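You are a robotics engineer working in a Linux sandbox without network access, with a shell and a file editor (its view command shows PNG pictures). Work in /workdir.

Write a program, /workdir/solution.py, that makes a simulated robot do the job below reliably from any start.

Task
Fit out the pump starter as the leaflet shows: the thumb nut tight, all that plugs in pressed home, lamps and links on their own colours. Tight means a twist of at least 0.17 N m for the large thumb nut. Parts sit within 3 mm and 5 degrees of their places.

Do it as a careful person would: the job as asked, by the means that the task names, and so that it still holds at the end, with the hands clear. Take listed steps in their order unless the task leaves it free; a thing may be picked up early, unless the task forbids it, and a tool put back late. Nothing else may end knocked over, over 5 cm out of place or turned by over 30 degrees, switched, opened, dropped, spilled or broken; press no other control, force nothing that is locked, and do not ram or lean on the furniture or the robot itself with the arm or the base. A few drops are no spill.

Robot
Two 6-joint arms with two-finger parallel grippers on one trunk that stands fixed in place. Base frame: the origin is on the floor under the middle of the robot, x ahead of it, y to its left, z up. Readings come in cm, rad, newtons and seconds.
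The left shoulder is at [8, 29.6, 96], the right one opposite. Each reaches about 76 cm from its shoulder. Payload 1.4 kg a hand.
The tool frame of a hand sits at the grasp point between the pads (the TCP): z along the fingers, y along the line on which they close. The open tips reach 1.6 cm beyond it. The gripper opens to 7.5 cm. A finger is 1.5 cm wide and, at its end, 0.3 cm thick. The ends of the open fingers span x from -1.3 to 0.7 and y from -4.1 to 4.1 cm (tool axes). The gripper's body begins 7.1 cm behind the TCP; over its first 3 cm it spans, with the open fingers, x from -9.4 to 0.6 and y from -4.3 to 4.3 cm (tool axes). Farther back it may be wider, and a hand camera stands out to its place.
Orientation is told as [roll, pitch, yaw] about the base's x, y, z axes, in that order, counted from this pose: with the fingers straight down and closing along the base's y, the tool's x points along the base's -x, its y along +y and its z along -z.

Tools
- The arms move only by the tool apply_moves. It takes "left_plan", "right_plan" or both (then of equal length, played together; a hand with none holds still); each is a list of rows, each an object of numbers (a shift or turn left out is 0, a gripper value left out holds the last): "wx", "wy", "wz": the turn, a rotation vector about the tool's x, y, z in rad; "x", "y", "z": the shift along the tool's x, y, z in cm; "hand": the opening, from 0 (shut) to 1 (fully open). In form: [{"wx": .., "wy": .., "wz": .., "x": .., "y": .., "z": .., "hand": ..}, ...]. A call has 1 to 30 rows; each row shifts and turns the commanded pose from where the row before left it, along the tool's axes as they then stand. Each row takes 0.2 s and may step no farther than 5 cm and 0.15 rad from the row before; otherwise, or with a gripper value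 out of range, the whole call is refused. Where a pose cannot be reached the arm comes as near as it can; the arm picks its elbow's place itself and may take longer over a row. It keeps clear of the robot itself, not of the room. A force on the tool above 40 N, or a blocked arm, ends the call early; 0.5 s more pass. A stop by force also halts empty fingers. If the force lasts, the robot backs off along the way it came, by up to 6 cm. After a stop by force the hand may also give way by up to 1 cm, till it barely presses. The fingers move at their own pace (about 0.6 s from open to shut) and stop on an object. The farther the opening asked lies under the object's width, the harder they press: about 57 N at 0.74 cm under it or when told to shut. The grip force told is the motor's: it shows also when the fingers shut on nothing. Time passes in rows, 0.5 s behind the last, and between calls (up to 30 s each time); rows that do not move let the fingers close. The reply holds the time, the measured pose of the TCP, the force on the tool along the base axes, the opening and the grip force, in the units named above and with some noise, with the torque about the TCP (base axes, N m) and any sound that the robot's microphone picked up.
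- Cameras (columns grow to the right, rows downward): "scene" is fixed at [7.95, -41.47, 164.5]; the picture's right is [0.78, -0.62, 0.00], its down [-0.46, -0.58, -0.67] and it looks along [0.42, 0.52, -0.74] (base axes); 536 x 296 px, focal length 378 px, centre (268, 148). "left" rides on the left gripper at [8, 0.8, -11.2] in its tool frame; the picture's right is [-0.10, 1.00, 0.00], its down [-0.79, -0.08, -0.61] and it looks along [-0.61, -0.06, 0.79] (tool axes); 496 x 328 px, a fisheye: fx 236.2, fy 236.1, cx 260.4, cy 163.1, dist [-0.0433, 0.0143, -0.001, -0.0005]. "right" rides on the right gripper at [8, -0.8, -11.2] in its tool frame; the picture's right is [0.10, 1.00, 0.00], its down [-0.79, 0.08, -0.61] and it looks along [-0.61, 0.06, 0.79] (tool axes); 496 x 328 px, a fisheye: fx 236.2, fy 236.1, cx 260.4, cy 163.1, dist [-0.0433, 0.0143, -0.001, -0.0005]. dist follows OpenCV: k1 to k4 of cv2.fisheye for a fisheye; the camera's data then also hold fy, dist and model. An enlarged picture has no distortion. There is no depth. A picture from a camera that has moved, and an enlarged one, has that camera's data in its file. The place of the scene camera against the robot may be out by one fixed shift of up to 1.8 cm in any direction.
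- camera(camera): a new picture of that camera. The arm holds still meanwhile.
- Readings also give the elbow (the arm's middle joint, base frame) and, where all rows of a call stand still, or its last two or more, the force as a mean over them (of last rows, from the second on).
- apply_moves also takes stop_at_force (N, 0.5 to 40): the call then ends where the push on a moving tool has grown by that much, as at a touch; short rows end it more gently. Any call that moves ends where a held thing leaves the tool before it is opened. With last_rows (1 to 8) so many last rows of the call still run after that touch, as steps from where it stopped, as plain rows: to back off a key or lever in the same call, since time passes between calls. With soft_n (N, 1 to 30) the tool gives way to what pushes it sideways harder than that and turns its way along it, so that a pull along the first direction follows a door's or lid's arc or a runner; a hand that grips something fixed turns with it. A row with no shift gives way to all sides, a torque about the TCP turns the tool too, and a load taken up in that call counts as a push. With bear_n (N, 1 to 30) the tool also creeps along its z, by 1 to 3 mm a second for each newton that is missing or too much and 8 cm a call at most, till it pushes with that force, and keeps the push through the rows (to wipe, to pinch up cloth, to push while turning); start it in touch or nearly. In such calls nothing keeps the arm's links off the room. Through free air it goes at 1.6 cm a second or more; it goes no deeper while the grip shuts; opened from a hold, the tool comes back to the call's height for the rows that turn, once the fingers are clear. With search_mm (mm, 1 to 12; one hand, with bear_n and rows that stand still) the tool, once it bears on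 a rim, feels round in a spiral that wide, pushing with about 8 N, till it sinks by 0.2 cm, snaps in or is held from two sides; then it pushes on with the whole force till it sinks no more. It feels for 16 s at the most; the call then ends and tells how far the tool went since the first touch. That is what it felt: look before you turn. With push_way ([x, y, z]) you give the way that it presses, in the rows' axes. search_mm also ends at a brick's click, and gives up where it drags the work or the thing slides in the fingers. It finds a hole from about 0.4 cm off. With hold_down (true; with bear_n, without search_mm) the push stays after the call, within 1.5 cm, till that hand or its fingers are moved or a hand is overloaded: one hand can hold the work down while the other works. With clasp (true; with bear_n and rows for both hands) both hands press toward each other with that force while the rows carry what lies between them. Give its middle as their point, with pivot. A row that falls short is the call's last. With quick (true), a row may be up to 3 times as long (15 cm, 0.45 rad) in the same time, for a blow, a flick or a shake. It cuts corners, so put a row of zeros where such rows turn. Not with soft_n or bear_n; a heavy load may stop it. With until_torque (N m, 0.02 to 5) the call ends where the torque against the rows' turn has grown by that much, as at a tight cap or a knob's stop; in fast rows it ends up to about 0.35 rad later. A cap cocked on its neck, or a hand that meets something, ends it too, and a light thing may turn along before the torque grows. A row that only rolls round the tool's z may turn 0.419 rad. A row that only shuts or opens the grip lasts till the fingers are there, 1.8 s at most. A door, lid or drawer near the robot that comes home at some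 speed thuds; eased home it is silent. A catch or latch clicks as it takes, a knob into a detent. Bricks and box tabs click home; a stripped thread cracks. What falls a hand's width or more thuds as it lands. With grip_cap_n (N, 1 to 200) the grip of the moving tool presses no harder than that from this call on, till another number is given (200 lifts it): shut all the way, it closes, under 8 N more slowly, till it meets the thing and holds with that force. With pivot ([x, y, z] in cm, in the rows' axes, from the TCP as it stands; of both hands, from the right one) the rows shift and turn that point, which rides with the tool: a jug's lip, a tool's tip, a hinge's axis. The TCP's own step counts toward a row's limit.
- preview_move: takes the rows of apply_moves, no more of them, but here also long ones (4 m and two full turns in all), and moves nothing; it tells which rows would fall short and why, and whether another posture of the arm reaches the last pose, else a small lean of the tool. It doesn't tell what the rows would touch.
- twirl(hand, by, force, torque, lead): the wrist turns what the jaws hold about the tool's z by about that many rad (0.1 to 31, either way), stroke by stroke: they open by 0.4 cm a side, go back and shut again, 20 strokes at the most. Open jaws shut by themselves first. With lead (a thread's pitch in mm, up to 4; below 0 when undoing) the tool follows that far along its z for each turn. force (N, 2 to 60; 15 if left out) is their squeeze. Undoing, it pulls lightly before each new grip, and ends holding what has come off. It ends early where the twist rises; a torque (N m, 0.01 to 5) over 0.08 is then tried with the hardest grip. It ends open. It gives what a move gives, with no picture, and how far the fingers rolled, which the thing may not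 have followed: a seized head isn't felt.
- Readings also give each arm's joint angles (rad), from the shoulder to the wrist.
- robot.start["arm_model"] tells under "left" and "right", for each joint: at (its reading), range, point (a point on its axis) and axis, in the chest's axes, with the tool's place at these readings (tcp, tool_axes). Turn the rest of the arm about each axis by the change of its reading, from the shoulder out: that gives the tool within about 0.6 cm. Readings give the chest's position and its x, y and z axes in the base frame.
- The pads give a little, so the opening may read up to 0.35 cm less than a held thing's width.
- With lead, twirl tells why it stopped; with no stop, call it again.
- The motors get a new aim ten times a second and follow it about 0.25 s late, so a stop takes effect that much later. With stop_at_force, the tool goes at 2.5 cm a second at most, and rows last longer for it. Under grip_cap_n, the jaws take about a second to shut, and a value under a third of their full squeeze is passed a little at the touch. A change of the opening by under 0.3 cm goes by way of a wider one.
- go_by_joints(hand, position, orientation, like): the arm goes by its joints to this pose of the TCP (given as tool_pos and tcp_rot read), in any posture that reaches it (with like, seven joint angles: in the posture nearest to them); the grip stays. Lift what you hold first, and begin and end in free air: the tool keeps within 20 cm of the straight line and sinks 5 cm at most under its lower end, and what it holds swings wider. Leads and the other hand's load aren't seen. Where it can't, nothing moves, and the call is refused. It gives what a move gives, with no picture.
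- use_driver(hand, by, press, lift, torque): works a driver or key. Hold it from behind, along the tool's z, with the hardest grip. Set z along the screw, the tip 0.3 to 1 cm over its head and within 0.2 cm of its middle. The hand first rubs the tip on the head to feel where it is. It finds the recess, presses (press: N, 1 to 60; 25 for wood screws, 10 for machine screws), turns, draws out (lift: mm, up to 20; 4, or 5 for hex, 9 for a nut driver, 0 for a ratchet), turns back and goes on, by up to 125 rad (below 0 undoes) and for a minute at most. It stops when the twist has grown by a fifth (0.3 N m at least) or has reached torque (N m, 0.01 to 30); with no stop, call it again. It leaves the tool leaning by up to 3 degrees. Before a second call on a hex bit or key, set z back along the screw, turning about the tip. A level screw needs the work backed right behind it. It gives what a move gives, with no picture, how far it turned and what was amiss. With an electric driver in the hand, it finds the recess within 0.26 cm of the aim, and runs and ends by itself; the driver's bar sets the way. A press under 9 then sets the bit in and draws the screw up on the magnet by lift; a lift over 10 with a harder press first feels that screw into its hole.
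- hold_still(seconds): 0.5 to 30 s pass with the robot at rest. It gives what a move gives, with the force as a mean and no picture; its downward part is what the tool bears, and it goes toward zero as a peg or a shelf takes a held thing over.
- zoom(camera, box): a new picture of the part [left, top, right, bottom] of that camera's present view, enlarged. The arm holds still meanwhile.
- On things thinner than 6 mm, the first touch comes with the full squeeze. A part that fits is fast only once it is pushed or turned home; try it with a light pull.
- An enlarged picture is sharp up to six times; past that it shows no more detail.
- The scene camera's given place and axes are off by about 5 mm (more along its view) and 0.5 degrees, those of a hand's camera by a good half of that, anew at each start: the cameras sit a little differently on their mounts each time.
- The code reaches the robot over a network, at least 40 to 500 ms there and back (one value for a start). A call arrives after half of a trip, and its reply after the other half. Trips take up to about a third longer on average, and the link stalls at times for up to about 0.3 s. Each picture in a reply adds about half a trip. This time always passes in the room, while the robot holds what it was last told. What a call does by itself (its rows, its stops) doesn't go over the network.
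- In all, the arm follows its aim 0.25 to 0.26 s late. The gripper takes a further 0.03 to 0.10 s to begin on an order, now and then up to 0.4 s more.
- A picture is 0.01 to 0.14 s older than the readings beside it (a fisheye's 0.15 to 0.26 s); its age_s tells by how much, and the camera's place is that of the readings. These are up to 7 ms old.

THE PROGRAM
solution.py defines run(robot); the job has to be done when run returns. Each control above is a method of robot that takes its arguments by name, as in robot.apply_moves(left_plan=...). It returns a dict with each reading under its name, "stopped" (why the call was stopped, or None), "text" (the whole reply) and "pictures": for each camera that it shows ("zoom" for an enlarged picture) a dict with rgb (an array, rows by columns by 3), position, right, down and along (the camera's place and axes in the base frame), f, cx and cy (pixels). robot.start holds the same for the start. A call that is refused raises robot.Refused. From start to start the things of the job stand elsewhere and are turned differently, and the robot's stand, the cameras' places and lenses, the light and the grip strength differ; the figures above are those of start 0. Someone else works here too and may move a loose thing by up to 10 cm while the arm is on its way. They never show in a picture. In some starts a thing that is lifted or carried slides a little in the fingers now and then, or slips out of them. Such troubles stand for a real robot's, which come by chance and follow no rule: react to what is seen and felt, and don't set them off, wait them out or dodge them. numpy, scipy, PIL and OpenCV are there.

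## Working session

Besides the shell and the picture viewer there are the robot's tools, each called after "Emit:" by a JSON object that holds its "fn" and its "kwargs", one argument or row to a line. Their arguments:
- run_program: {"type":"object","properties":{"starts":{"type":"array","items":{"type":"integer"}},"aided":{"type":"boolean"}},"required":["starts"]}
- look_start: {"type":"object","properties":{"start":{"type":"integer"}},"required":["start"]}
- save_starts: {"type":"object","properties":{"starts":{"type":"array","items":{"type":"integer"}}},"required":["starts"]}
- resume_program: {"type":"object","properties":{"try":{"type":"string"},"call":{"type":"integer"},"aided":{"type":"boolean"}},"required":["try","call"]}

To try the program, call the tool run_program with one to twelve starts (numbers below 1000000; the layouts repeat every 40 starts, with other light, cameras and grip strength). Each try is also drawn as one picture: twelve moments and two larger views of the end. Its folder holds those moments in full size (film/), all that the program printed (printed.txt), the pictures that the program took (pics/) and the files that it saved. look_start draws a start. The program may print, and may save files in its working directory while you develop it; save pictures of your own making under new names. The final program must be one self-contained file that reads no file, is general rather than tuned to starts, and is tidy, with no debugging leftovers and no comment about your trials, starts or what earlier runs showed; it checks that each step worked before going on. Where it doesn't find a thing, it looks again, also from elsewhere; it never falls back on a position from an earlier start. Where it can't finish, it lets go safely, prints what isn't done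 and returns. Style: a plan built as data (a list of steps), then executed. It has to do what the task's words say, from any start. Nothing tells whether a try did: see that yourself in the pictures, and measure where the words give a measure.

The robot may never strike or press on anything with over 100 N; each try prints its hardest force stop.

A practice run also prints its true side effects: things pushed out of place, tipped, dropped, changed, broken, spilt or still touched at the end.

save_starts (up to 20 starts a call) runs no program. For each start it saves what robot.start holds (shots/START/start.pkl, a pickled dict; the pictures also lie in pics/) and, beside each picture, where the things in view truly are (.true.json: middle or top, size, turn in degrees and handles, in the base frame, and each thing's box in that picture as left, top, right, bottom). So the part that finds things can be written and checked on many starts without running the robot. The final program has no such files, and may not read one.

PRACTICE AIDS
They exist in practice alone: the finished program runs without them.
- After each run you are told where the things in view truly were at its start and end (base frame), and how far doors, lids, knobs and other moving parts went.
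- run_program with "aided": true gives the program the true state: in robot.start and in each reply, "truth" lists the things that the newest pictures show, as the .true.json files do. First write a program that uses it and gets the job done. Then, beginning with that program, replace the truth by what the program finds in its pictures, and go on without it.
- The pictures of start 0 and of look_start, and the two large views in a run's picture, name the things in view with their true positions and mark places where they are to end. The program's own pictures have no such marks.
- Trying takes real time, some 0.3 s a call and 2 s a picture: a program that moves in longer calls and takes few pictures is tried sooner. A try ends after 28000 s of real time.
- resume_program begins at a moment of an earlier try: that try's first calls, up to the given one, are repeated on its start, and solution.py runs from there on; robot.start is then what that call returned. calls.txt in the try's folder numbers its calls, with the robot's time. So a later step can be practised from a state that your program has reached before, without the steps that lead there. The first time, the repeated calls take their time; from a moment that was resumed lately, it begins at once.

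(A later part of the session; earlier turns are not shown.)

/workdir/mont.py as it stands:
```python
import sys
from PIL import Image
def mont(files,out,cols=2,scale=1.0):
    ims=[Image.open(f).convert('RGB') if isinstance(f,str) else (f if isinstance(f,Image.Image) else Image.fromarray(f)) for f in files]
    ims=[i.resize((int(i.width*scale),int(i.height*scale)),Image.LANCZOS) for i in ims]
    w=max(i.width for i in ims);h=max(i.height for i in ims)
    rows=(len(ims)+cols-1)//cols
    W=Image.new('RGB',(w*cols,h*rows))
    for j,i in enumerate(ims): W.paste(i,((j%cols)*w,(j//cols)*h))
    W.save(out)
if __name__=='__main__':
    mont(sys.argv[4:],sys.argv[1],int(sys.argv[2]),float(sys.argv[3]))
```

```bash
cd /workdir; P='lined|lowered|press|\] at |STOPP'; ./L 15 1 "$P" | tail -22; echo; ./L 15 2 "$P|grip|track left board" | tail -n +3| head -30; python mont.py v/a.png 4 0.7 $(ls runs/015_start1/fit_*grip* | tail -2) $(ls runs/015_start2/fit_*grip* | tail -2)  $(ls runs/015_start1/fit_*board* | tail -2) $(ls runs/015_start2/fit_*board* | tail -2)
```

```text
[143] press 3 [.189 .004 1.781 -.003 -.002 .001] [5.4 -1.6 .5] [-.02, .04, .03]
[144] press 6 [.11 .035 1.684 .001 .003 .003] [-.4 -.1 2.2] [-.03, -.1, .01]
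[145] press 9 [.019 .074 1.594 .001 .004 .003] [1. .1 8.7] [-.04, -.06, .0]
[148] at [.217 -.044 1.828 . -.013 .003]
[161] lined up [.066 -.05 2.114 -.009 -.002 -.004]
[169] lowered [.844 -.319 1.851 -.012 -.019 -.006]
[170] press 3 [.832 -.272 1.874 -.008 -.024 -.003] [6.07 -.89 2.19] [-.11, -.03, .0]
[171] press 6 [.715 -.254 1.824 -.005 -.022 -.003] [-.31 -.25 4.18] [-.11, -.09, .02]
[172] press 9 [.618 -.207 1.735 -.005 -.02 .001] [-.17 -.11 7.61] [-.15, -.1, .02]
[175] at [1.611 -.661 1.854 -.036 -.087 -.005]
[188] lined up [-.311 .154 1.346 .005 .015 .003]
[192] lowered [-.248 .045 1.765 .004 .014 .001]
[193] press 3 [-.376 .114 1.533 .007 .019 .002] [-.14 .18 .15] [.02, .08, .02]
[194] press 6 [-.498 .076 .718 .009 .024 -.] [-5.41 .83 1.95] [-.02, -.03, -.02]
[195] press 9 [-.61 .195 .541 .006 .027 .] [-3.49 .93 6.96] [.01, .0, .05]
[198] at [-.337 .105 .671 -.004 .015 -.006]
[211] lined up [.022 -.044 2.161 -.006 -.003 .]
[213] lowered [-.14 -.01 1.523 -.002 .004 .002]
[214] press 3 [-.092 -.011 1.393 . .001 -.] [1.81 -.48 2.03] [.01, .08, .0]
[215] press 6 [-.158 -.043 1.316 .004 .006 .001] [-4.01 .57 4.43] [-.03, .03, -.04]
[216] press 9 [-.26 .019 1.225 .004 .008 -.002] [1.02 .84 9.88] [-.09, -.06, -.09]
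[219] at [-.144 -.058 1.474 .008 .025 -.003]

[54] grip run capacitor [.75] 109 [-.103 -.064 .071 .006 -.026 -.001]
[57] track left board .92 229 [.085 -.796 .297 -.006 .007 -.005]
[57] grip run capacitor [.61 .54 .45] 23 [.021 -.002 .014 . .001 .]
[61] track left board .94 233 [-.026 .004 -.007 -.002 .001 -.003]
[62] grip run capacitor [.69 .65 .67] 65 [.028 .014 -.107 -.001 .008 .002]
[64] lined up [.119 -.031 2.084 . -.002 .002]
[72] lowered [.006 -.061 1.702 -.017 .018 -.001]
[73] press 3 [-.134 .158 1.074 .002 .017 .006] [2.31 .35 .62] [-.07, .07, -.06]
[74] press 6 [-.189 .198 .583 .006 .014 .004] [-.16 1. 5.61] [.1, .22, -.18]
[75] press 9 [-.217 .28 .452 .008 .016 .006] [-1.61 1.44 9.66] [.19, .31, -.24]
[78] track left board .88 257 [-.02 -.052 -.023 -.001 .001 -.002]
[78] grip run capacitor [.41 .33 .49] 14 [.018 -.002 .039 . -.003 .]
[78] at [-.037 .114 .614 -.008 .006 .003]
[90] track left board .89 158 [.032 .024 .077 -.002 . .]
[91] grip run capacitor [.8] 110 [-.091 -.032 .071 .005 -.008 -.003]
[97] lined up [.086 -.048 2.02 . .002 -.002]
[105] lowered [.631 -.296 1.739 -.011 -.018 -.005]
[106] press 3 [.636 -.211 1.782 -.01 -.024 -.001] [3.61 -1.16 2.74] [-.09, -.05, -.02]
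[107] press 6 [.435 -.051 1.668 -.002 -.011 .004] [-1.71 -.11 4.96] [-.12, -.05, -.01]
[108] press 9 [.345 -.047 1.57 -.003 -.01 .006] [2.36 -.35 9.2] [-.1, .03, -.02]
[111] track left board .91 239 [.04 .177 -.021 .001 -.001 .001]
[111] grip run capacitor [.64 .64 .55] 25 [.039 .001 -.018 . .005 -.]
[111] at [.351 -.253 1.881 -.005 -.017 .001]
[118] track left board .91 222 [.062 .114 .067 .001 -.001 .003]
[119] grip run capacitor [.65 .64 .62] 61 [-.002 .024 -.026 -.003 -.002 .006]
[122] lined up [.341 -.1 2.826 -.003 -.016 -.001]
[130] lowered [.494 -.339 1.701 -.02 -.011 -.011]
[131] press 3 [.448 -.367 1.714 -.019 -.019 -.013] [-.36 -.02 3.62] [-.07, -.05, -.01]
[132] press 6 [.383 -.238 1.619 -.013 -.013 -.007] [1.03 -.3 5.63] [-.12, .04, -.03]
[133] press 9 [.288 -.201 1.504 -.011 -.013 -.003] [.41 -.15 8.37] [-.14, -.01, -.01]
```

View /workdir/v/a.png

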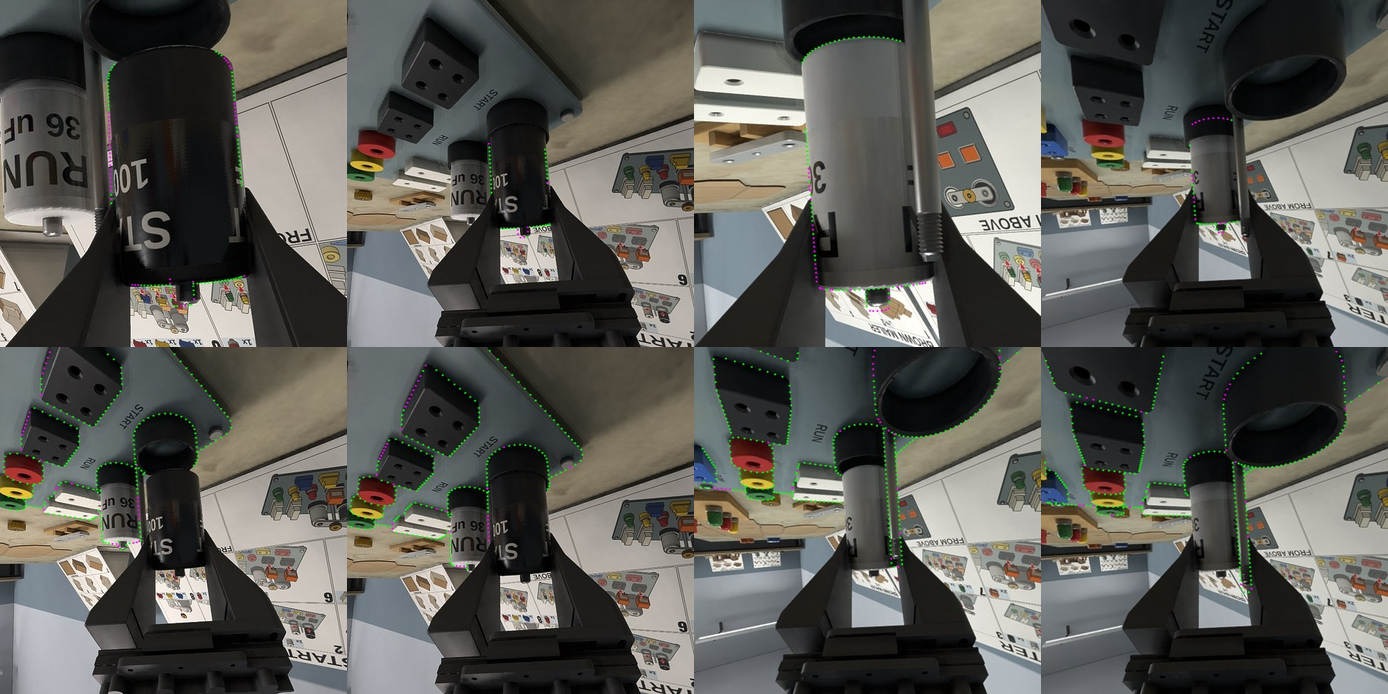

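```bash
cd /workdir; P='lined|lowered|press 9|\] at |STOPP|taking|closed|placing|grip strap|settled|locate'; ./L 15 3 "$P" | tail -n +3 | cut -c1-130 | grep -v placing; echo; ./L 15 4 "$P" | cut -c1-130| sed -n '/taking strap/,$p'; python mont.py v/a.png 4 0.7 $(ls runs/015_start3/fit_*strap.jpg | tail -1) $(ls runs/015_start4/fit_*strap.jpg | tail -2) $(ls runs/015_start4/fit_*grip* | tail -14 | sed -n '1p;2p;4p;5p;13p')
```

```text
[44] settled [.083 -.035 .008 -.001 -.004 .003]
[45] closed 3.38 3.5 51.6 [-.04 .05 -.059 -. -. .001]
[62] lined up [-.004 .022 2.098 -.002 .004 -.001]
[67] lowered [-.088 -.087 1.654 -.009 .012 -.003]
[70] press 9 [-.231 .195 -.353 .01 .017 .006] [-2. 1.3 9.1] [-.07, .04, .02]
[73] at [-.046 .094 .141 -.004 .011 .002]
[78] taking start capacitor 2.106 left 1 [74.576 29.623 79.594 .003 2.182 -.002]
[82] taking start capacitor 2.127 left 1 [74.639 29.838 79.594 .003 2.182 -.002]
[94] settled [-.194 -.027 -.381 .002 .013 -.002]
[95] closed 3.87 4.0 52.3 [.106 .117 .106 .001 -.005 .002]
[117] lined up [.033 .002 2.068 -.002 -.001 .002]
[122] lowered [.311 -.169 1.373 -.007 -.009 -.005]
[125] press 9 [.078 -.024 -.372 .012 -.003 .002] [. -1.2 4.9] [-.16, -.13, .02]
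[128] at [.36 -.248 .113 .011 -.015 -.001]
[134] taking strap 11.864 right 30 [64.679 -11.505 77.011 -.866 2.133 .404]
[139] taking strap 11.732 right 30 [64.769 -11.25 77.08 -.899 2.212 .372]
[144] locate strap .94 96 [.019 -.112 -.015 .001 -.005 -.012]
[146] settled [-.001 -.027 .008 -.005 -.001 .002]
[147] closed 4.09 2.2 51.9 [.144 .057 .115 .003 -.007 -.003]

[188] taking strap 10.441 right 14 [63.86 -18.299 76.999 -1.177 1.982 .442]
[193] taking strap 10.544 right 14 [64.149 -18.515 76.999 -1.176 1.982 .442]
[199] locate strap .83 77 [.104 .038 -.023 .005 -.001 -.02]
[204] settled [.074 .021 .047 -.003 .005 .002]
[205] closed 2.12 2.244 59.4 [.076 -.075 .09 .001 -.003 -.002]
[212] grip strap [.8] 92 [-.069 -.021 .194 .019 -.003 -.023]
[212] placing 10 7.983 14
[215] grip strap [.86] 44 [-.011 -.012 .019 .005 .005 -.003]
[221] grip strap [.84] 77 [-.049 -.007 .087 .008 .004 -.01]
[226] lined up [.058 .091 .405 .002 .001 .001]
[230] lowered [.164 .241 -.053 .007 -.001 .005]
[237] taking strap 4.576 left 14 [54.084 5.778 77.843 1.948 1.709 .064]
[242] taking strap 3.462 left 1 [52.983 5.745 77.776 1.592 1.893 .044]
[251] settled [.026 -.025 .02 -.002 -.001 -.]
[252] closed 2.09 2.247 59.2 [-.07 -.215 .088 -.002 -. .002]
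[259] grip strap [.65 .62 .62] 98 [.145 -.003 .305 .001 .024 -.02]
[259] placing 0 1.125 1
[262] grip strap [.64 .61 .74] 42 [.031 .004 .011 -.002 .014 -.003]
[267] grip strap [.58 .53 .7] 88 [-.041 -.019 .023 .012 -.018 .009]
[276] lined up [.075 .051 2.16 .001 -. .006]
[281] lowered [-.191 .025 1.625 .006 .014 .003]
[284] press 9 [-.584 .218 .904 .01 .026 .004] [2.5 -.5 9.5] [-.04, -.01, .01]
[288] grip strap [.49 .48 .6] 32 [.054 .011 .018 -.003 .019 -.004]
[288] at [-.396 .266 1.263 .023 .015 .012]
[300] grip strap [.53 .54 .66] 79 [-.06 -.024 -.011 .014 -.018 .015]
[305] lined up [.029 .04 2.066 .001 .006 .004]
[311] lowered [.068 .058 1.676 .002 .01 .003]
[314] press 9 [-.45 .232 .88 .005 .014 .007] [3.3 .1 7.6] [-.07, -.03, -.05]
[317] grip strap [.64 .68 .69] 41 [-.024 -.004 -.039 .001 .011 -.004]
[317] at [-.366 .296 1.316 .01 .004 .015]
[326] grip strap [.46 .47 .46] 71 [.023 -.006 -.007 .005 -.003 .005]
[327] lined up [.05 .034 2.128 .001 .003 -.004]
[328] lowered [-.302 .03 1.382 .007 .018 -.005]
[331] press 9 [-.211 .162 .688 .002 .016 .003] [-5.3 1.1 10.6] [-.09, -.05, -.03]
[335] grip strap [.73] 48 [-.002 -.035 -.085 .001 .012 -.017]
[335] at [.03 .026 1.162 .002 .009 .019]
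[347] grip strap [.6 .61 .38] 89 [.101 .022 -.138 -.004 .009 .01]
[354] lined up [.005 -.06 2.155 -.003 .001 -.]
[355] lowered [-.317 .045 1.436 .001 .019 -.003]
[358] press 9 [-.283 .058 .889 .002 .015 .003] [.2 .4 10.5] [.02, .03, .02]
[361] grip strap [.73] 47 [.016 -.001 -.03 -. -.002 -.001]
[361] at [.012 .007 1.257 -.005 .005 .001]
```

View /workdir/v/a.png

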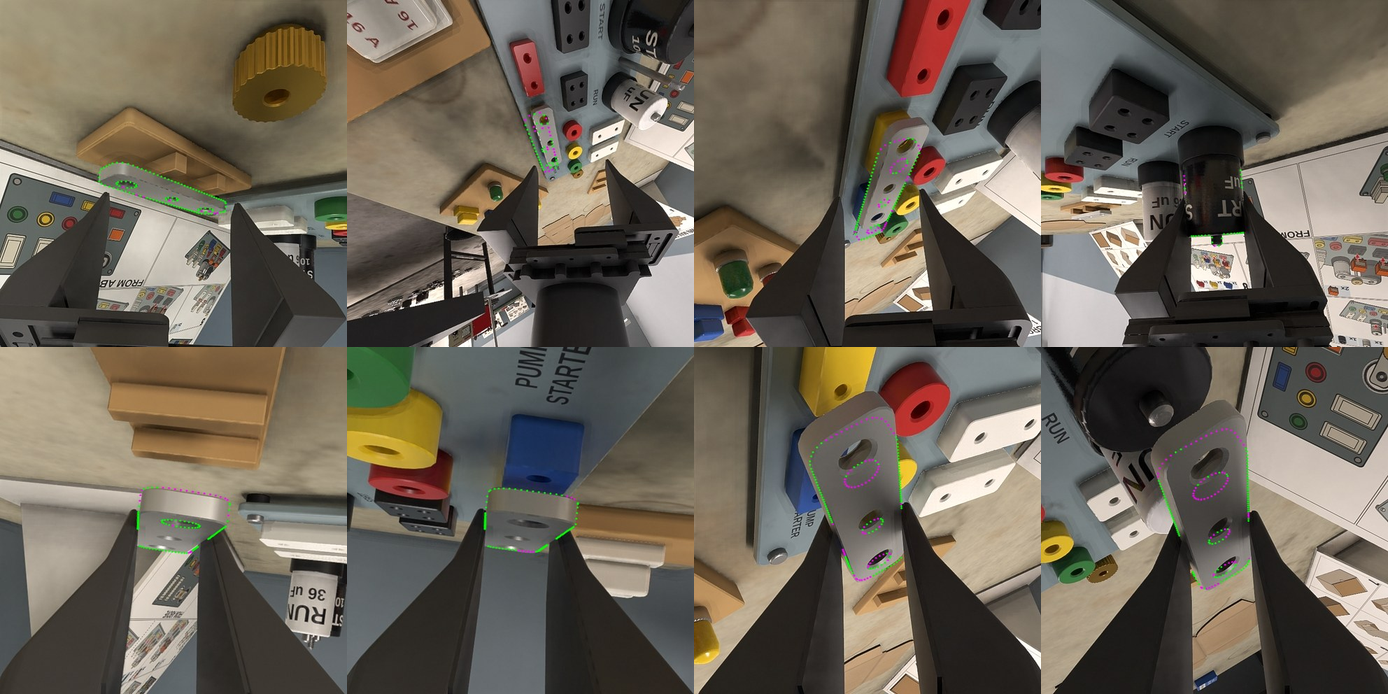

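```bash
cd /workdir; wc -l src/*.py; cat x1.py; cat devpre.py; cat build.py
```

```text
  121 src/a_geom.py
   35 src/a_mat.py
  104 src/b_solid.py
  148 src/c_kit.py
  257 src/d_vision.py
  139 src/e_arm.py
  152 src/f_hand.py
  170 src/g_bench.py
  225 src/h_plan.py
  273 src/i_job.py
 1624 total
def body(r):
    f=Fitter(r); f.survey(4); CHECK(f,'surveyed')
    for name in ('run capacitor','start capacitor','strap'):
        f.install(f.things[name],Fitter.stand)
    def fin(f,part,place): raise Trouble('stop')
    f.install(f.things['thumb nut'],fin)
run=dev_run(body)
import pickle, time, traceback
np.set_printoptions(suppress=True,precision=3,linewidth=200)
class Log:
    me=None
    def __init__(s,robot):
        Log.me=s; s.r=robot; s.start=robot.start; s.Refused=robot.Refused; s.log=[('start',{},s.slim(robot.start))]; s.t0=time.time(); s.shown=0; s.pics=0
    def slim(s,r):
        d={k:v for k,v in r.items() if k not in('pictures',)}
        d['pictures']={c:{k:v for k,v in p.items() if k!='rgb'} for c,p in r.get('pictures',{}).items()}
        return d
    def __getattr__(s,n):
        def f(**k):
            r=getattr(s.r,n)(**k); s.log.append((n,k,s.slim(r)))
            if r.get('stopped'): LOG('STOPPED',r['stopped'])
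            extra=[l for l in r['text'].split('\n') if n!='zoom' and not l.startswith(('clock','left_','right_','chest','left joints','right joints','stops so far'))]
            if extra: LOG('SAID',extra)
            return r
        return f
    def save(s): pickle.dump(s.log,open('log.pkl','wb'))
LINES=[]
def LOG(*a):
    m=Log.me
    line=(f'[{len(m.log)-1+BASE} {time.time()-m.t0:.0f}s] ' if m else '')+' '.join(str(round(float(x),3)) if isinstance(x,(float,np.floating)) else str(x) for x in a)
    LINES.append(line)
    if ECHO: print(line)
ECHO=False
def overlay(pc,items,others=(),scale=1):
    im=cv2.resize(pc.rgb,None,fx=scale,fy=scale,interpolation=cv2.INTER_CUBIC)
    for body,T in items:
        e=visible_edges(pc,body,T,others,6.)
        if not len(e.points): continue
        _,px,n=project_edges(pc,e,T); d,w=find_edges(pc,px,n,e.colours,1)
        for p,dd,ww in zip(px,d,w):
            cv2.circle(im,tuple(np.round(((p+.5)*scale-.5)*8).astype(int)),6,(0,255,0) if abs(dd)<1.8 and ww>.12 else (255,0,255),-1,cv2.LINE_AA,3)
    return im
SHOWING=True
def SHOW(pictures,body,fit,others,name):
    m=Log.me
    if m and SHOWING:
        m.shown+=1
        cv2.imwrite(f'fit_{len(m.log)-1+BASE:04d}_{name.replace(" ","_")}.jpg',overlay(pictures[0],[(body,fit.pose)],others)[...,::-1],[1,88])
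BASE=0
def CHECK(f,tag):
    m=Log.me
    if not m: return
    n=len(m.log)-1+BASE
    def hn(h): return None if h is None else h.side if isinstance(h,Hand) else h.name
    st={'start':getattr(f,'start0',m.start),'things':{k:(hn(t.holder),t.local) for k,t in f.things.items()},'votes':f.table_votes.astype(np.float16),
        'hands':{s:{k:v for k,v in h.__dict__.items() if k not in('robot','arm','errors','lens','reply')}|{'sightings':h.errors.sightings,'reply':m.slim(h.reply)} for s,h in f.hands.items()}}
    pickle.dump(st,open(f'state_{n:04d}.pkl','wb')); LOG('CHECK',tag,n)
    open('lines.txt','w').write('\n'.join(LINES)+'\n')
def restore(r,path):
    global BASE
    st=pickle.load(open(path,'rb')); BASE=int(path[-8:-4]); r.start=st['start']; f=Fitter(r); f.start0=st['start']
    for k,(h,l) in st['things'].items():
        f.things[k].holder=None if h is None else f.hands.get(h) or f.things[h]; f.things[k].local=l
    f.table_votes=st['votes'].astype(np.float32)
    for s,d in st['hands'].items():
        h=f.hands[s]; si=d.pop('sightings'); h.__dict__.update(d)
        if si:
            h.errors.sightings=si[:-1]; rd,e,db=si[-1]; true=offset_by(rd,e); lv=inv(adjoint(pose(true[:3,:3])))
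            h.errors.learn(rd.copy(),true,lv@(db-PoseErrors.NOISE)@lv.T)
    return f
def dev_run(body):
    def run(robot):
        r=Log(robot)
        try: body(r)
        except Exception: LOG(traceback.format_exc()); print(traceback.format_exc()[-600:])
        finally:
            r.save(); open('lines.txt','w').write('\n'.join(LINES)+'\n')
    return run
import sys,glob,re
src=''.join(open(f).read() for f in sorted(glob.glob('/workdir/src/[a-y]_*.py')))
if len(sys.argv)>1:
    src+='\n\n'+open('/workdir/devpre.py').read()+'\n'+''.join(open(f).read() for f in sys.argv[1:])
else:
    src=''.join(l for l in src.splitlines(True) if not l.rstrip().endswith('# DEV'))
compile(src,'s','exec');open('/workdir/solution.py','w').write(src)
```

```bash
cd /workdir; cat src/a_geom.py src/a_mat.py src/b_solid.py src/c_kit.py
```

```text
"""Fits out the pump starter as its leaflet shows.

The hand cameras measure every part against solid models of the kit.  Lengths are in cm, angles in rad,
poses are 4 x 4 matrices, and `a_b` names the pose of b in the frame of a.
"""
import itertools
import math
from collections import namedtuple

import cv2
import numpy as np
from numpy.linalg import inv, norm
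from scipy.spatial import ConvexHull
from scipy.spatial.transform import Rotation


class Trouble(Exception):
    """A step did not come out as it should."""


# ---------------------------------------------------------------- poses

DEG = math.pi / 180
AHEAD, LEFT, UP = np.eye(3)
FINGERS_DOWN = np.diag([-1.0, 1.0, -1.0])


def turn(vector):
    return Rotation.from_rotvec(vector).as_matrix()


def turn_vector(rotation):
    return Rotation.from_matrix(rotation).as_rotvec()


def pose(rotation=np.eye(3), place=(0, 0, 0)):
    result = np.eye(4)
    result[:3, :3] = rotation
    result[:3, 3] = place
    return result


def upright(x, y, z=0.0, yaw=0.0):
    return pose(turn([0, 0, yaw]), (x, y, z))


def yaws(count):
    return [upright(0, 0, 0, 2 * math.pi * k / count) for k in range(count)]


def raised(frame, height):
    return upright(0, 0, height) @ frame


def wrap(angle):
    return (angle + math.pi) % (2 * math.pi) - math.pi


def carry(frame, points):
    return np.asarray(points, float) @ frame[:3, :3].T + frame[:3, 3]


def unit(vectors):
    return vectors / (norm(vectors, axis=-1, keepdims=True) + 1e-12)


def dot(first, second):
    return (first * second).sum(-1)


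def nudge(six):
    """The pose made of a shift and a rotation vector."""
    return pose(turn(six[3:]), six[:3])


def six_of(frame):
    return np.r_[frame[:3, 3], turn_vector(frame[:3, :3])]


def difference(first, second):
    """The shift and the rotation vector that lead from the first pose to the second, in the outer frame."""
    return np.r_[second[:3, 3] - first[:3, 3], turn_vector(second[:3, :3] @ first[:3, :3].T)]


def offset_by(frames, sixes):
    """Undoes `difference`, for one pose or for a stack of them."""
    result = np.array(frames)
    result[..., :3, :3] = turn(sixes[..., 3:]) @ frames[..., :3, :3]
    result[..., :3, 3] += sixes[..., :3]
    return result


def between(first, second, step, angle):
    """Poses that lead evenly from the first (left out) to the second."""
    change = difference(first, second)
    count = math.ceil(max(norm(change[:3]) / step, norm(change[3:]) / angle, 1e-6))
    return [offset_by(first, change * k / count) for k in range(1, count + 1)]


def adjoint(frame):
    """Carries a small nudge given in a frame over to the frame around it."""
    rotation = frame[:3, :3]
    return np.block([[rotation, np.cross(np.eye(3), frame[:3, 3]) @ rotation], [np.zeros((3, 3)), rotation]])


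def doubt_about(frame, shift, angle):
    """The covariance of a pose that may be shifted along, and turned about, the axes of the given frame."""
    lever = adjoint(frame) * np.r_[np.broadcast_to(shift, 3), np.broadcast_to(angle, 3)]
    return lever @ lever.T


def tool_rotation(yaw, pitch):
    """Fingers down, leaned outward by pitch, heading along yaw."""
    return turn([0, 0, yaw]) @ turn([0, -pitch, 0]) @ FINGERS_DOWN


def square_axes(columns):
    left, _, right = np.linalg.svd(np.transpose(columns))
    return left @ right


# ---------------------------------------------------------------- materials

MATERIALS = RED, YELLOW, GREEN, BLUE, ORANGE, BLACK, WHITE, PLATE, WOOD, BRASS, STEEL, TABLE = range(12)
SHINY = -2
LOOK_ALIKE = {STEEL: [WHITE, PLATE], YELLOW: [YELLOW, BRASS], BRASS: [BRASS, YELLOW, WOOD]}
TABLE_RGB = np.array([160.0, 148.0, 120.0])
# Each material's shades once the table is balanced to TABLE_RGB: a share, the mean of colour_features
# and the upper triangle of a whitening matrix.
SHADES = {
    RED: [(0.1, 1.31, -0.20, 3.69, 3.7, -4.5, 4.2, 11.4, 2.2, 4.3),
          (0.9, 1.11, -0.08, 4.15, 8.9, 2.9, 0.4, 20.5, -4.2, 3.6)],
    YELLOW: [(0.1, 0.25, -1.55, 4.22, 13.7, 13.7, 13.6, 4.2, -1.5, 4.2),
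             (0.9, 0.18, -1.24, 4.64, 28.4, 7.5, 5.6, 7.2, -1.1, 3.6)],
    GREEN: [(0.1, -0.55, -0.71, 3.78, 3.9, -4.1, -3.9, 13.6, -3.5, 4.0),
            (0.9, -0.59, -0.55, 4.28, 18.6, -9.6, -7.3, 20.7, 8.6, 3.5)],
    BLUE: [(0.1, -0.57, 0.86, 3.34, 8.0, -0.2, -0.1, 8.4, 9.1, 5.0),
           (1.0, -0.43, 0.51, 4.34, 15.7, 9.0, -3.1, 26.6, -2.7, 3.7)],
    ORANGE: [(0.2, 0.66, -0.93, 4.20, 8.1, 20.5, -1.6, 10.3, -2.1, 4.8),
             (0.8, 0.62, -0.76, 4.47, 29.6, 14.8, -1.9, 13.8, -3.9, 4.7)],
    BLACK: [(0.8, -0.03, -0.01, 3.63, 18.4, 3.5, -8.2, 26.1, 2.5, 3.0),
            (0.2, 0.04, -0.08, 3.79, 19.2, 11.2, 6.2, 15.5, -3.3, 4.2)],
    WHITE: [(0.1, 0.13, -0.15, 4.79, 14.5, 11.0, -0.8, 21.9, -4.8, 4.8),
            (0.3, 0.02, -0.05, 4.60, 30.0, 5.0, 0.0, 26.0, 0.0, 3.5),
            (1.0, 0.03, -0.07, 5.25, 29.2, 6.0, 2.8, 24.3, -4.8, 3.4)],
    PLATE: [(0.1, 0.01, -0.00, 4.26, 24.1, -8.2, 6.8, 25.3, -0.2, 6.0),
            (1.0, -0.08, -0.02, 4.79, 33.3, 3.8, 3.3, 28.7, 0.6, 4.0)],
    WOOD: [(0.1, 0.25, -0.41, 4.26, 28.1, 4.0, -3.5, 21.4, -3.9, 3.7),
           (1.0, 0.24, -0.40, 4.74, 32.4, -1.0, 8.2, 26.8, 2.5, 3.9)],
    BRASS: [(0.4, 0.32, -1.02, 4.15, 25.1, 8.1, 11.8, 12.0, -0.1, 4.2),
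            (0.6, 0.25, -0.80, 4.51, 27.2, 18.1, 3.8, 11.9, -2.8, 5.5)],
    TABLE: [(0.1, 0.07, -0.19, 4.03, 28.8, 6.9, -0.7, 26.0, -3.5, 3.0),
            (1.0, 0.07, -0.19, 4.89, 34.8, 5.4, -0.6, 29.9, 2.6, 3.9)],
}


# ---------------------------------------------------------------- solid models

class Solid:
    """A convex piece of one colour: the hull of `points`, grown by the radius `bevel`."""

    def __init__(self, points, colour, bevel=0.0, outlined=True):
        self.points = np.asarray(points, float)
        self.colour, self.bevel, self.outlined = colour, bevel, outlined
        planes = ConvexHull(self.points).equations
        self.planes = planes[np.unique(planes.round(3) + 0.0, axis=0, return_index=True)[1]]
        self.planes[:, 3] -= bevel
        self.centre = (self.points.min(0) + self.points.max(0)) / 2
        self.radius = norm(self.points - self.centre, axis=1).max() + bevel

    def entry(self, eye, rays, margin=0.0):
        """How far along each unit ray from the eye the solid, grown by margin, begins; inf for a miss."""
        result = np.full(len(rays), np.inf)
        offset = self.centre - eye
        near = offset @ offset - (rays @ offset) ** 2 < (self.radius + 2 * abs(margin)) ** 2
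        if near.any():
            slope = rays[near] @ self.planes[:, :3].T
            reach = -(self.planes[:, :3] @ eye + self.planes[:, 3] - margin) / np.where(slope == 0, 1e-12, slope)
            first = np.where(slope < 0, reach, 0).max(1)
            last = np.where(slope >= 0, reach, np.inf).min(1)
            result[near] = np.where(first < last, first, np.inf)
        return result

    def gap(self, points):
        """A lower bound of each point's distance from the solid; below zero inside."""
        return (points @ self.planes[:, :3].T + self.planes[:, 3]).max(-1)

    def outline(self, eye):
        """The silhouette seen from the eye, as pairs of indices into the points."""
        along = unit(self.centre - eye)
        right = unit(np.cross(along, [0.31, 0.53, 0.79]))
        rays = self.points - eye
        depth = rays @ along
        if depth.min() < 0.5:
            return np.zeros((0, 2), int)
        flat = np.stack([rays @ right, rays @ np.cross(along, right)], 1) / depth[:, None]
        ring = cv2.convexHull((1000 * flat).astype(np.float32), returnPoints=False)[:, 0]
        return np.stack([ring, np.roll(ring, -1)], 1)


Mark = namedtuple("Mark", "points facing colour")
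Body = namedtuple("Body", "solids marks", defaults=[()])


def ring_of(x, y, radius, count=32):
    angles = np.arange(count) * 2 * math.pi / count
    return np.stack([x + radius * np.cos(angles), y + radius * np.sin(angles)], 1)


def at_height(outline, z):
    return np.c_[outline, np.full(len(outline), z)]


def block(x, y, length, width, z0, z1, colour, bevel=0.0, corner=0.0):
    """An upright box, `length` along x, with rounded edges and perhaps rounder upright corners."""
    corner = max(corner, bevel)
    outline = []
    for k, (sx, sy) in enumerate([(1, 1), (-1, 1), (-1, -1), (1, -1)]):
        for angle in np.linspace(k, k + 1, 5 if corner > bevel else 1) * math.pi / 2:
            outline.append([x + sx * (length / 2 - corner) + (corner - bevel) * math.cos(angle),
                            y + sy * (width / 2 - corner) + (corner - bevel) * math.sin(angle)])
    return Solid(np.r_[at_height(outline, z0 + bevel), at_height(outline, z1 - bevel)], colour, bevel)


def lathe(x, y, profile, colour, bevel=0.0):
    """A round piece about an upright axis; the profile lists (radius, height) before the bevel is added."""
    return Solid(np.concatenate([at_height(ring_of(x, y, r), z) for r, z in profile]), colour, bevel)


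def drum(x, y, radius, z0, z1, colour, bevel=0.0):
    return lathe(x, y, [(radius - bevel, z0 + bevel), (radius - bevel, z1 - bevel)], colour, bevel)


def circle_mark(x, y, z, radius, colour=None):
    return Mark(at_height(ring_of(x, y, radius, 24), z), UP, colour)


def moved(body, frame):
    solids = [Solid(carry(frame, s.points), s.colour, s.bevel, s.outlined) for s in body.solids]
    return Body(solids, [Mark(carry(frame, m.points), frame[:3, :3] @ m.facing, m.colour) for m in body.marks])


def joined(*bodies):
    return Body([s for b in bodies for s in b.solids], [m for b in bodies for m in b.marks])


def first_hits(scene, eye, rays, margin=0.0, skip=None):
    """For rays from the eye into a list of (body, pose): the distance to the first solid and its colour."""
    depth, colour = np.full(len(rays), np.inf), np.full(len(rays), -1)
    for body, frame in scene:
        local_eye, local_rays = carry(inv(frame), eye), rays @ frame[:3, :3]
        for solid in body.solids:
            entry = solid.entry(local_eye, local_rays, margin)
            if skip is not None:
                entry[skip == id(solid)] = np.inf
            nearer = entry < depth
            depth[nearer], colour[nearer] = entry[nearer], solid.colour
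    return depth, colour


# ---------------------------------------------------------------- the kit and the gripper

PIN_LENGTH = 0.9
SOCKET_TOP = 2.46
TRAY_TOP = 1.4
PLATE_TOP = 1.19
CAP_HEIGHT = 6.52
STRAP_THICKNESS = 0.6
STUD = (4.6, 4.6)
STUD_TOP = 9.63

Pinch = namedtuple("Pinch", "centre axis width depths cost", defaults=[0.0])
Spin = namedtuple("Spin", "angle wider cost", defaults=[0.0, 0.0])


class Thing:
    """A rigid thing; `local` is its pose on its holder, or in the room if it stands on the table."""

    def __init__(self, name, body, holder=None, local=None):
        self.name, self.body, self.holder, self.local = name, body, holder, local

    @property
    def pose(self):
        if self.holder is None:
            return self.local
        outer = self.holder.pose
        return None if outer is None else outer @ self.local


class Part(Thing):
    """A thing to fit: `seat` is its place on the board, and it begins to engage `travel` above that."""

    def __init__(self, name, body, seat, travel, pinches, is_round, holder=None, local=None):
        super().__init__(name, body, holder, local)
        self.seat, self.travel, self.pinches, self.is_round = seat, travel, pinches, is_round
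        self.set_down = self.take_up = [Spin(2 * math.pi * k / 36) for k in range(36 if is_round else 1)]


def pins(places, radius):
    return [drum(x, y, radius, -PIN_LENGTH, 0.1, BRASS, 0.04) for x, y in places]


def make_capacitor(name, y, radius, colour):
    body = Body([drum(0, 0, radius, 0, CAP_HEIGHT, colour, 0.14), drum(0, 0, 0.34, 6.4, 7.3, SHINY, 0.1)])
    pinches = [Pinch((0, 0, z), LEFT, 2 * radius, (1.1,), cost) for z, cost in ((5.0, 0.0), (5.6, 0.4))]
    return Part(name, body, upright(STUD[0], y, PLATE_TOP), 1.8, pinches, True)


def make_strap(rest):
    holes = [circle_mark(0, y, STRAP_THICKNESS, radius) for y, radius in ((-3.2, 0.5), (0, 0.38), (3.2, 0.5))]
    body = Body([block(0, 0, 2.2, 8.8, 0, STRAP_THICKNESS, STEEL, 0.065, 0.64)], holes)
    pinches = [Pinch((0, 0, 0.3), turn([0, lean, 0]) @ AHEAD, 2.2 * math.cos(lean) + 0.6 * abs(math.sin(lean)),
                     np.array([0.3, 0.5, 0.7]) + 0.6 * abs(math.sin(lean)), (lean / (25 * DEG)) ** 2)
               for lean in np.arange(-30, 31, 5) * DEG]
    seat = upright(*STUD, PLATE_TOP + CAP_HEIGHT)
    strap = Part("strap", body, seat, STUD_TOP - seat[2, 3], pinches, False, rest, upright(0, 0, 1.7))
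    # Met askew, the loose strap turns into line with the pads as they close.
    strap.take_up = [Spin(skew, 2.2 * (1 / math.cos(skew) - 1 + abs(math.tan(skew))), (skew / (30 * DEG)) ** 2)
                     for skew in np.arange(-50, 51, 10) * DEG]
    return strap


def make_nut():
    body = Body([drum(0, 0, 1.19, 0.37, 1.4, BRASS, 0.08), drum(0, 0, 0.85, 0, 0.42, BRASS, 0.02)],
                [circle_mark(0, 0, 1.4, 0.32)])
    seat = upright(*STUD, PLATE_TOP + CAP_HEIGHT + STRAP_THICKNESS)
    return Part("thumb nut", body, seat, STUD_TOP - seat[2, 3],
                [Pinch((0, 0, 0.9), LEFT, 2.38, (0.3, 0.45, 0.6))], True)


def make_fuse(name, y, tray, slot):
    body = Body([block(0, 0, 5.0, 2.2, 0, 1.215, WHITE, 0.21), block(0, 0, 3.81, 1.61, 1.1, 3.01, WHITE, 0.31),
                 *pins([(-1.6, 0), (1.6, 0)], 0.17)])
    pinches = [Pinch((0, 0, 2.2), LEFT, 1.61, (0.4, 0.6, 0.8)), Pinch((0, 0, 2.2), AHEAD, 3.81, (0.4, 0.6), 1.0)]
    return Part(name, body, upright(3.79, y, SOCKET_TOP), PIN_LENGTH, pinches, False,
                tray, upright(3.61, slot, TRAY_TOP))


def make_relay(name, y, tray, slot):
    label = Mark(np.array([[-1.08, -1.11, 1.18], [-1.08, 1.11, 1.18], [-1.08, 1.11, 2.81], [-1.08, -1.11, 2.81]]),
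                 -AHEAD, STEEL)
    body = Body([block(0, 0, 2.2, 2.8, 0, 0.7, BLACK, 0.08), block(0, 0, 2.16, 2.73, 0.45, 3.52, ORANGE, 0.25),
                 *pins([(x, y) for x in (-0.55, 0.55) for y in (-0.8, 0.8)], 0.14)], [label])
    pinches = [Pinch((0, 0, 2.3), axis, width, (0.9,)) for axis, width in ((LEFT, 2.73), (AHEAD, 2.16))]
    return Part(name, body, upright(-1.6, y, SOCKET_TOP), PIN_LENGTH, pinches, False,
                tray, upright(-4.2, slot, TRAY_TOP))


def make_lamp(name, colour, y, tray, slot):
    dome = lathe(0, 0, [(0.77, 0.8), (0.77, 2.0), (0.665, 2.43), (0.43, 2.575)], colour)
    body = Body([drum(0, 0, 0.9, 0, 0.8, SHINY, 0.05), dome, *pins([(0, 0)], 0.4)])
    return Part(name, body, upright(-2.19, y, SOCKET_TOP), PIN_LENGTH,
                [Pinch((0, 0, 1.65), LEFT, 1.54, (0.35, 0.5, 0.65))], True, tray, upright(3.0, slot, TRAY_TOP))


def make_link(name, colour, y, tray, slot):
    body = Body([block(0, 0, 1.18, 3.0, 0, 1.2, colour, 0.14), block(0, 0, 1.14, 2.17, 1.1, 2.41, colour, 0.18),
                 *pins([(0, -0.95), (0, 0.95)], 0.2)])
    pinches = [Pinch((0, 0, 1.6), AHEAD, 1.16, (0.6, 0.8)), Pinch((0, 0, 0.85), LEFT, 3.0, (0.15, 0.3, 0.45), 0.3)]
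    return Part(name, body, upright(-5.9, y, SOCKET_TOP), PIN_LENGTH, pinches, False,
                tray, upright(-3.0, slot, TRAY_TOP))


def make_kit():
    """The board, the trays and the parts, by name."""
    fuse_block = Thing("fuse block", Body([block(0, 0, 15.0, 11.2, 0, TRAY_TOP, WOOD, 0.11, 0.27)]))
    lamp_block = Thing("lamp block", Body([block(0, 0, 10.4, 14.0, 0, TRAY_TOP, WOOD, 0.11, 0.27)]))
    rest = Thing("strap rest", Body([block(0, 0, 4.83, 9.97, 0, 0.68, WOOD, 0.02, 0.17),
                                     *(block(0, y, 4.58, 0.82, 0.58, 1.7, WOOD, 0.08) for y in (-1.7, 1.7))]))
    fuses = [make_fuse("first fuse carrier", -4.2, fuse_block, -2.8),
             make_fuse("second fuse carrier", -8.6, fuse_block, 2.8)]
    relays = [make_relay("first relay", 3.2, fuse_block, -2.8), make_relay("second relay", 8.4, fuse_block, 2.8)]
    lamps = [make_lamp("green lamp", GREEN, -9.39, lamp_block, 4.4),
             make_lamp("yellow lamp", YELLOW, -5.49, lamp_block, -4.4),
             make_lamp("red lamp", RED, -1.59, lamp_block, 0.0)]
    links = [make_link("blue link", BLUE, -4.19, lamp_block, 0.0),
             make_link("yellow link", YELLOW, 1.01, lamp_block, 4.6),
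             make_link("red link", RED, 6.2, lamp_block, -4.6)]
    solids = [block(0, 0, 15.6, 23.58, 0.61, PLATE_TOP, PLATE, 0.14, 0.7),
              drum(STUD[0], 7.8, 2.27, 1.16, 3.0, BLACK, 0.12), drum(STUD[0], 1.4, 2.025, 1.16, 3.0, BLACK, 0.12),
              drum(*STUD, 0.29, PLATE_TOP, STUD_TOP, SHINY, 0.1)]
    solids += [block(*p.seat[:2, 3], 5.73, 2.58, 1.16, SOCKET_TOP, WHITE, 0.125) for p in fuses]
    solids += [block(*p.seat[:2, 3], 2.55, 3.15, 1.16, SOCKET_TOP, BLACK, 0.125) for p in relays]
    solids += [drum(*p.seat[:2, 3], 1.23, 1.16, SOCKET_TOP, p.body.solids[1].colour, 0.125) for p in lamps]
    solids += [block(*p.seat[:2, 3], 1.67, 3.56, 1.16, SOCKET_TOP, p.body.solids[0].colour, 0.125) for p in links]
    things = [Thing("board", Body(solids)), fuse_block, lamp_block, rest,
              make_capacitor("start capacitor", 7.8, 2.0, BLACK), make_capacitor("run capacitor", 1.4, 1.75, WHITE),
              make_strap(rest), make_nut(), *fuses, *relays, *lamps, *links]
    return {thing.name: thing for thing in things}


FINGER_END = 1.56
FINGER_TIP = [(0.48, 0.05, 1.51), (0.48, 0.25, 1.51), (-0.55, 0.05, 1.51), (-0.55, 0.25, 1.51)]
FINGER_KINK = [(0.51, 0.06, -1.21), (0.51, 0.72, -1.21), (-1.66, 0.04, 0.27), (-1.66, 0.29, 0.27)]
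FINGER_ROOT = [(0.52, 0.35, -4.5), (0.52, 2.09, -4.5), (-5.96, 0.32, -4.5), (-5.96, 1.27, -4.5)]
FINGER_BASE = [(0.52, 0.45, -7.1), (0.52, 2.9, -7.1), (-8.4, 0.45, -7.1), (-8.4, 2.9, -7.1)]
PALM = Body([block(-4.4, 0, 10.0, 9.6, -10.1, -7.1, BLACK), drum(-4.4, 0, 3.6, -21.0, -10.1, BLACK)])
CAMERA_STALK = Body([Solid(np.r_[block(8.4, 0, 2.6, 4.2, -13.2, -10.4, BLACK).points,
                                 block(-1, 0, 2.0, 3.0, -18.5, -16.0, BLACK).points], BLACK)])


def fingers_at(width):
    """Both fingers in the tool frame; their outline is exact near the tips only."""
    pieces = [(FINGER_TIP + FINGER_KINK, True), (FINGER_KINK + FINGER_ROOT, True), (FINGER_ROOT + FINGER_BASE, False)]
    return Body([Solid((np.array(points) + [0, width / 2, 0]) * [1, side, 1], BLACK, 0.05, outlined)
                 for side in (1, -1) for points, outlined in pieces])
```

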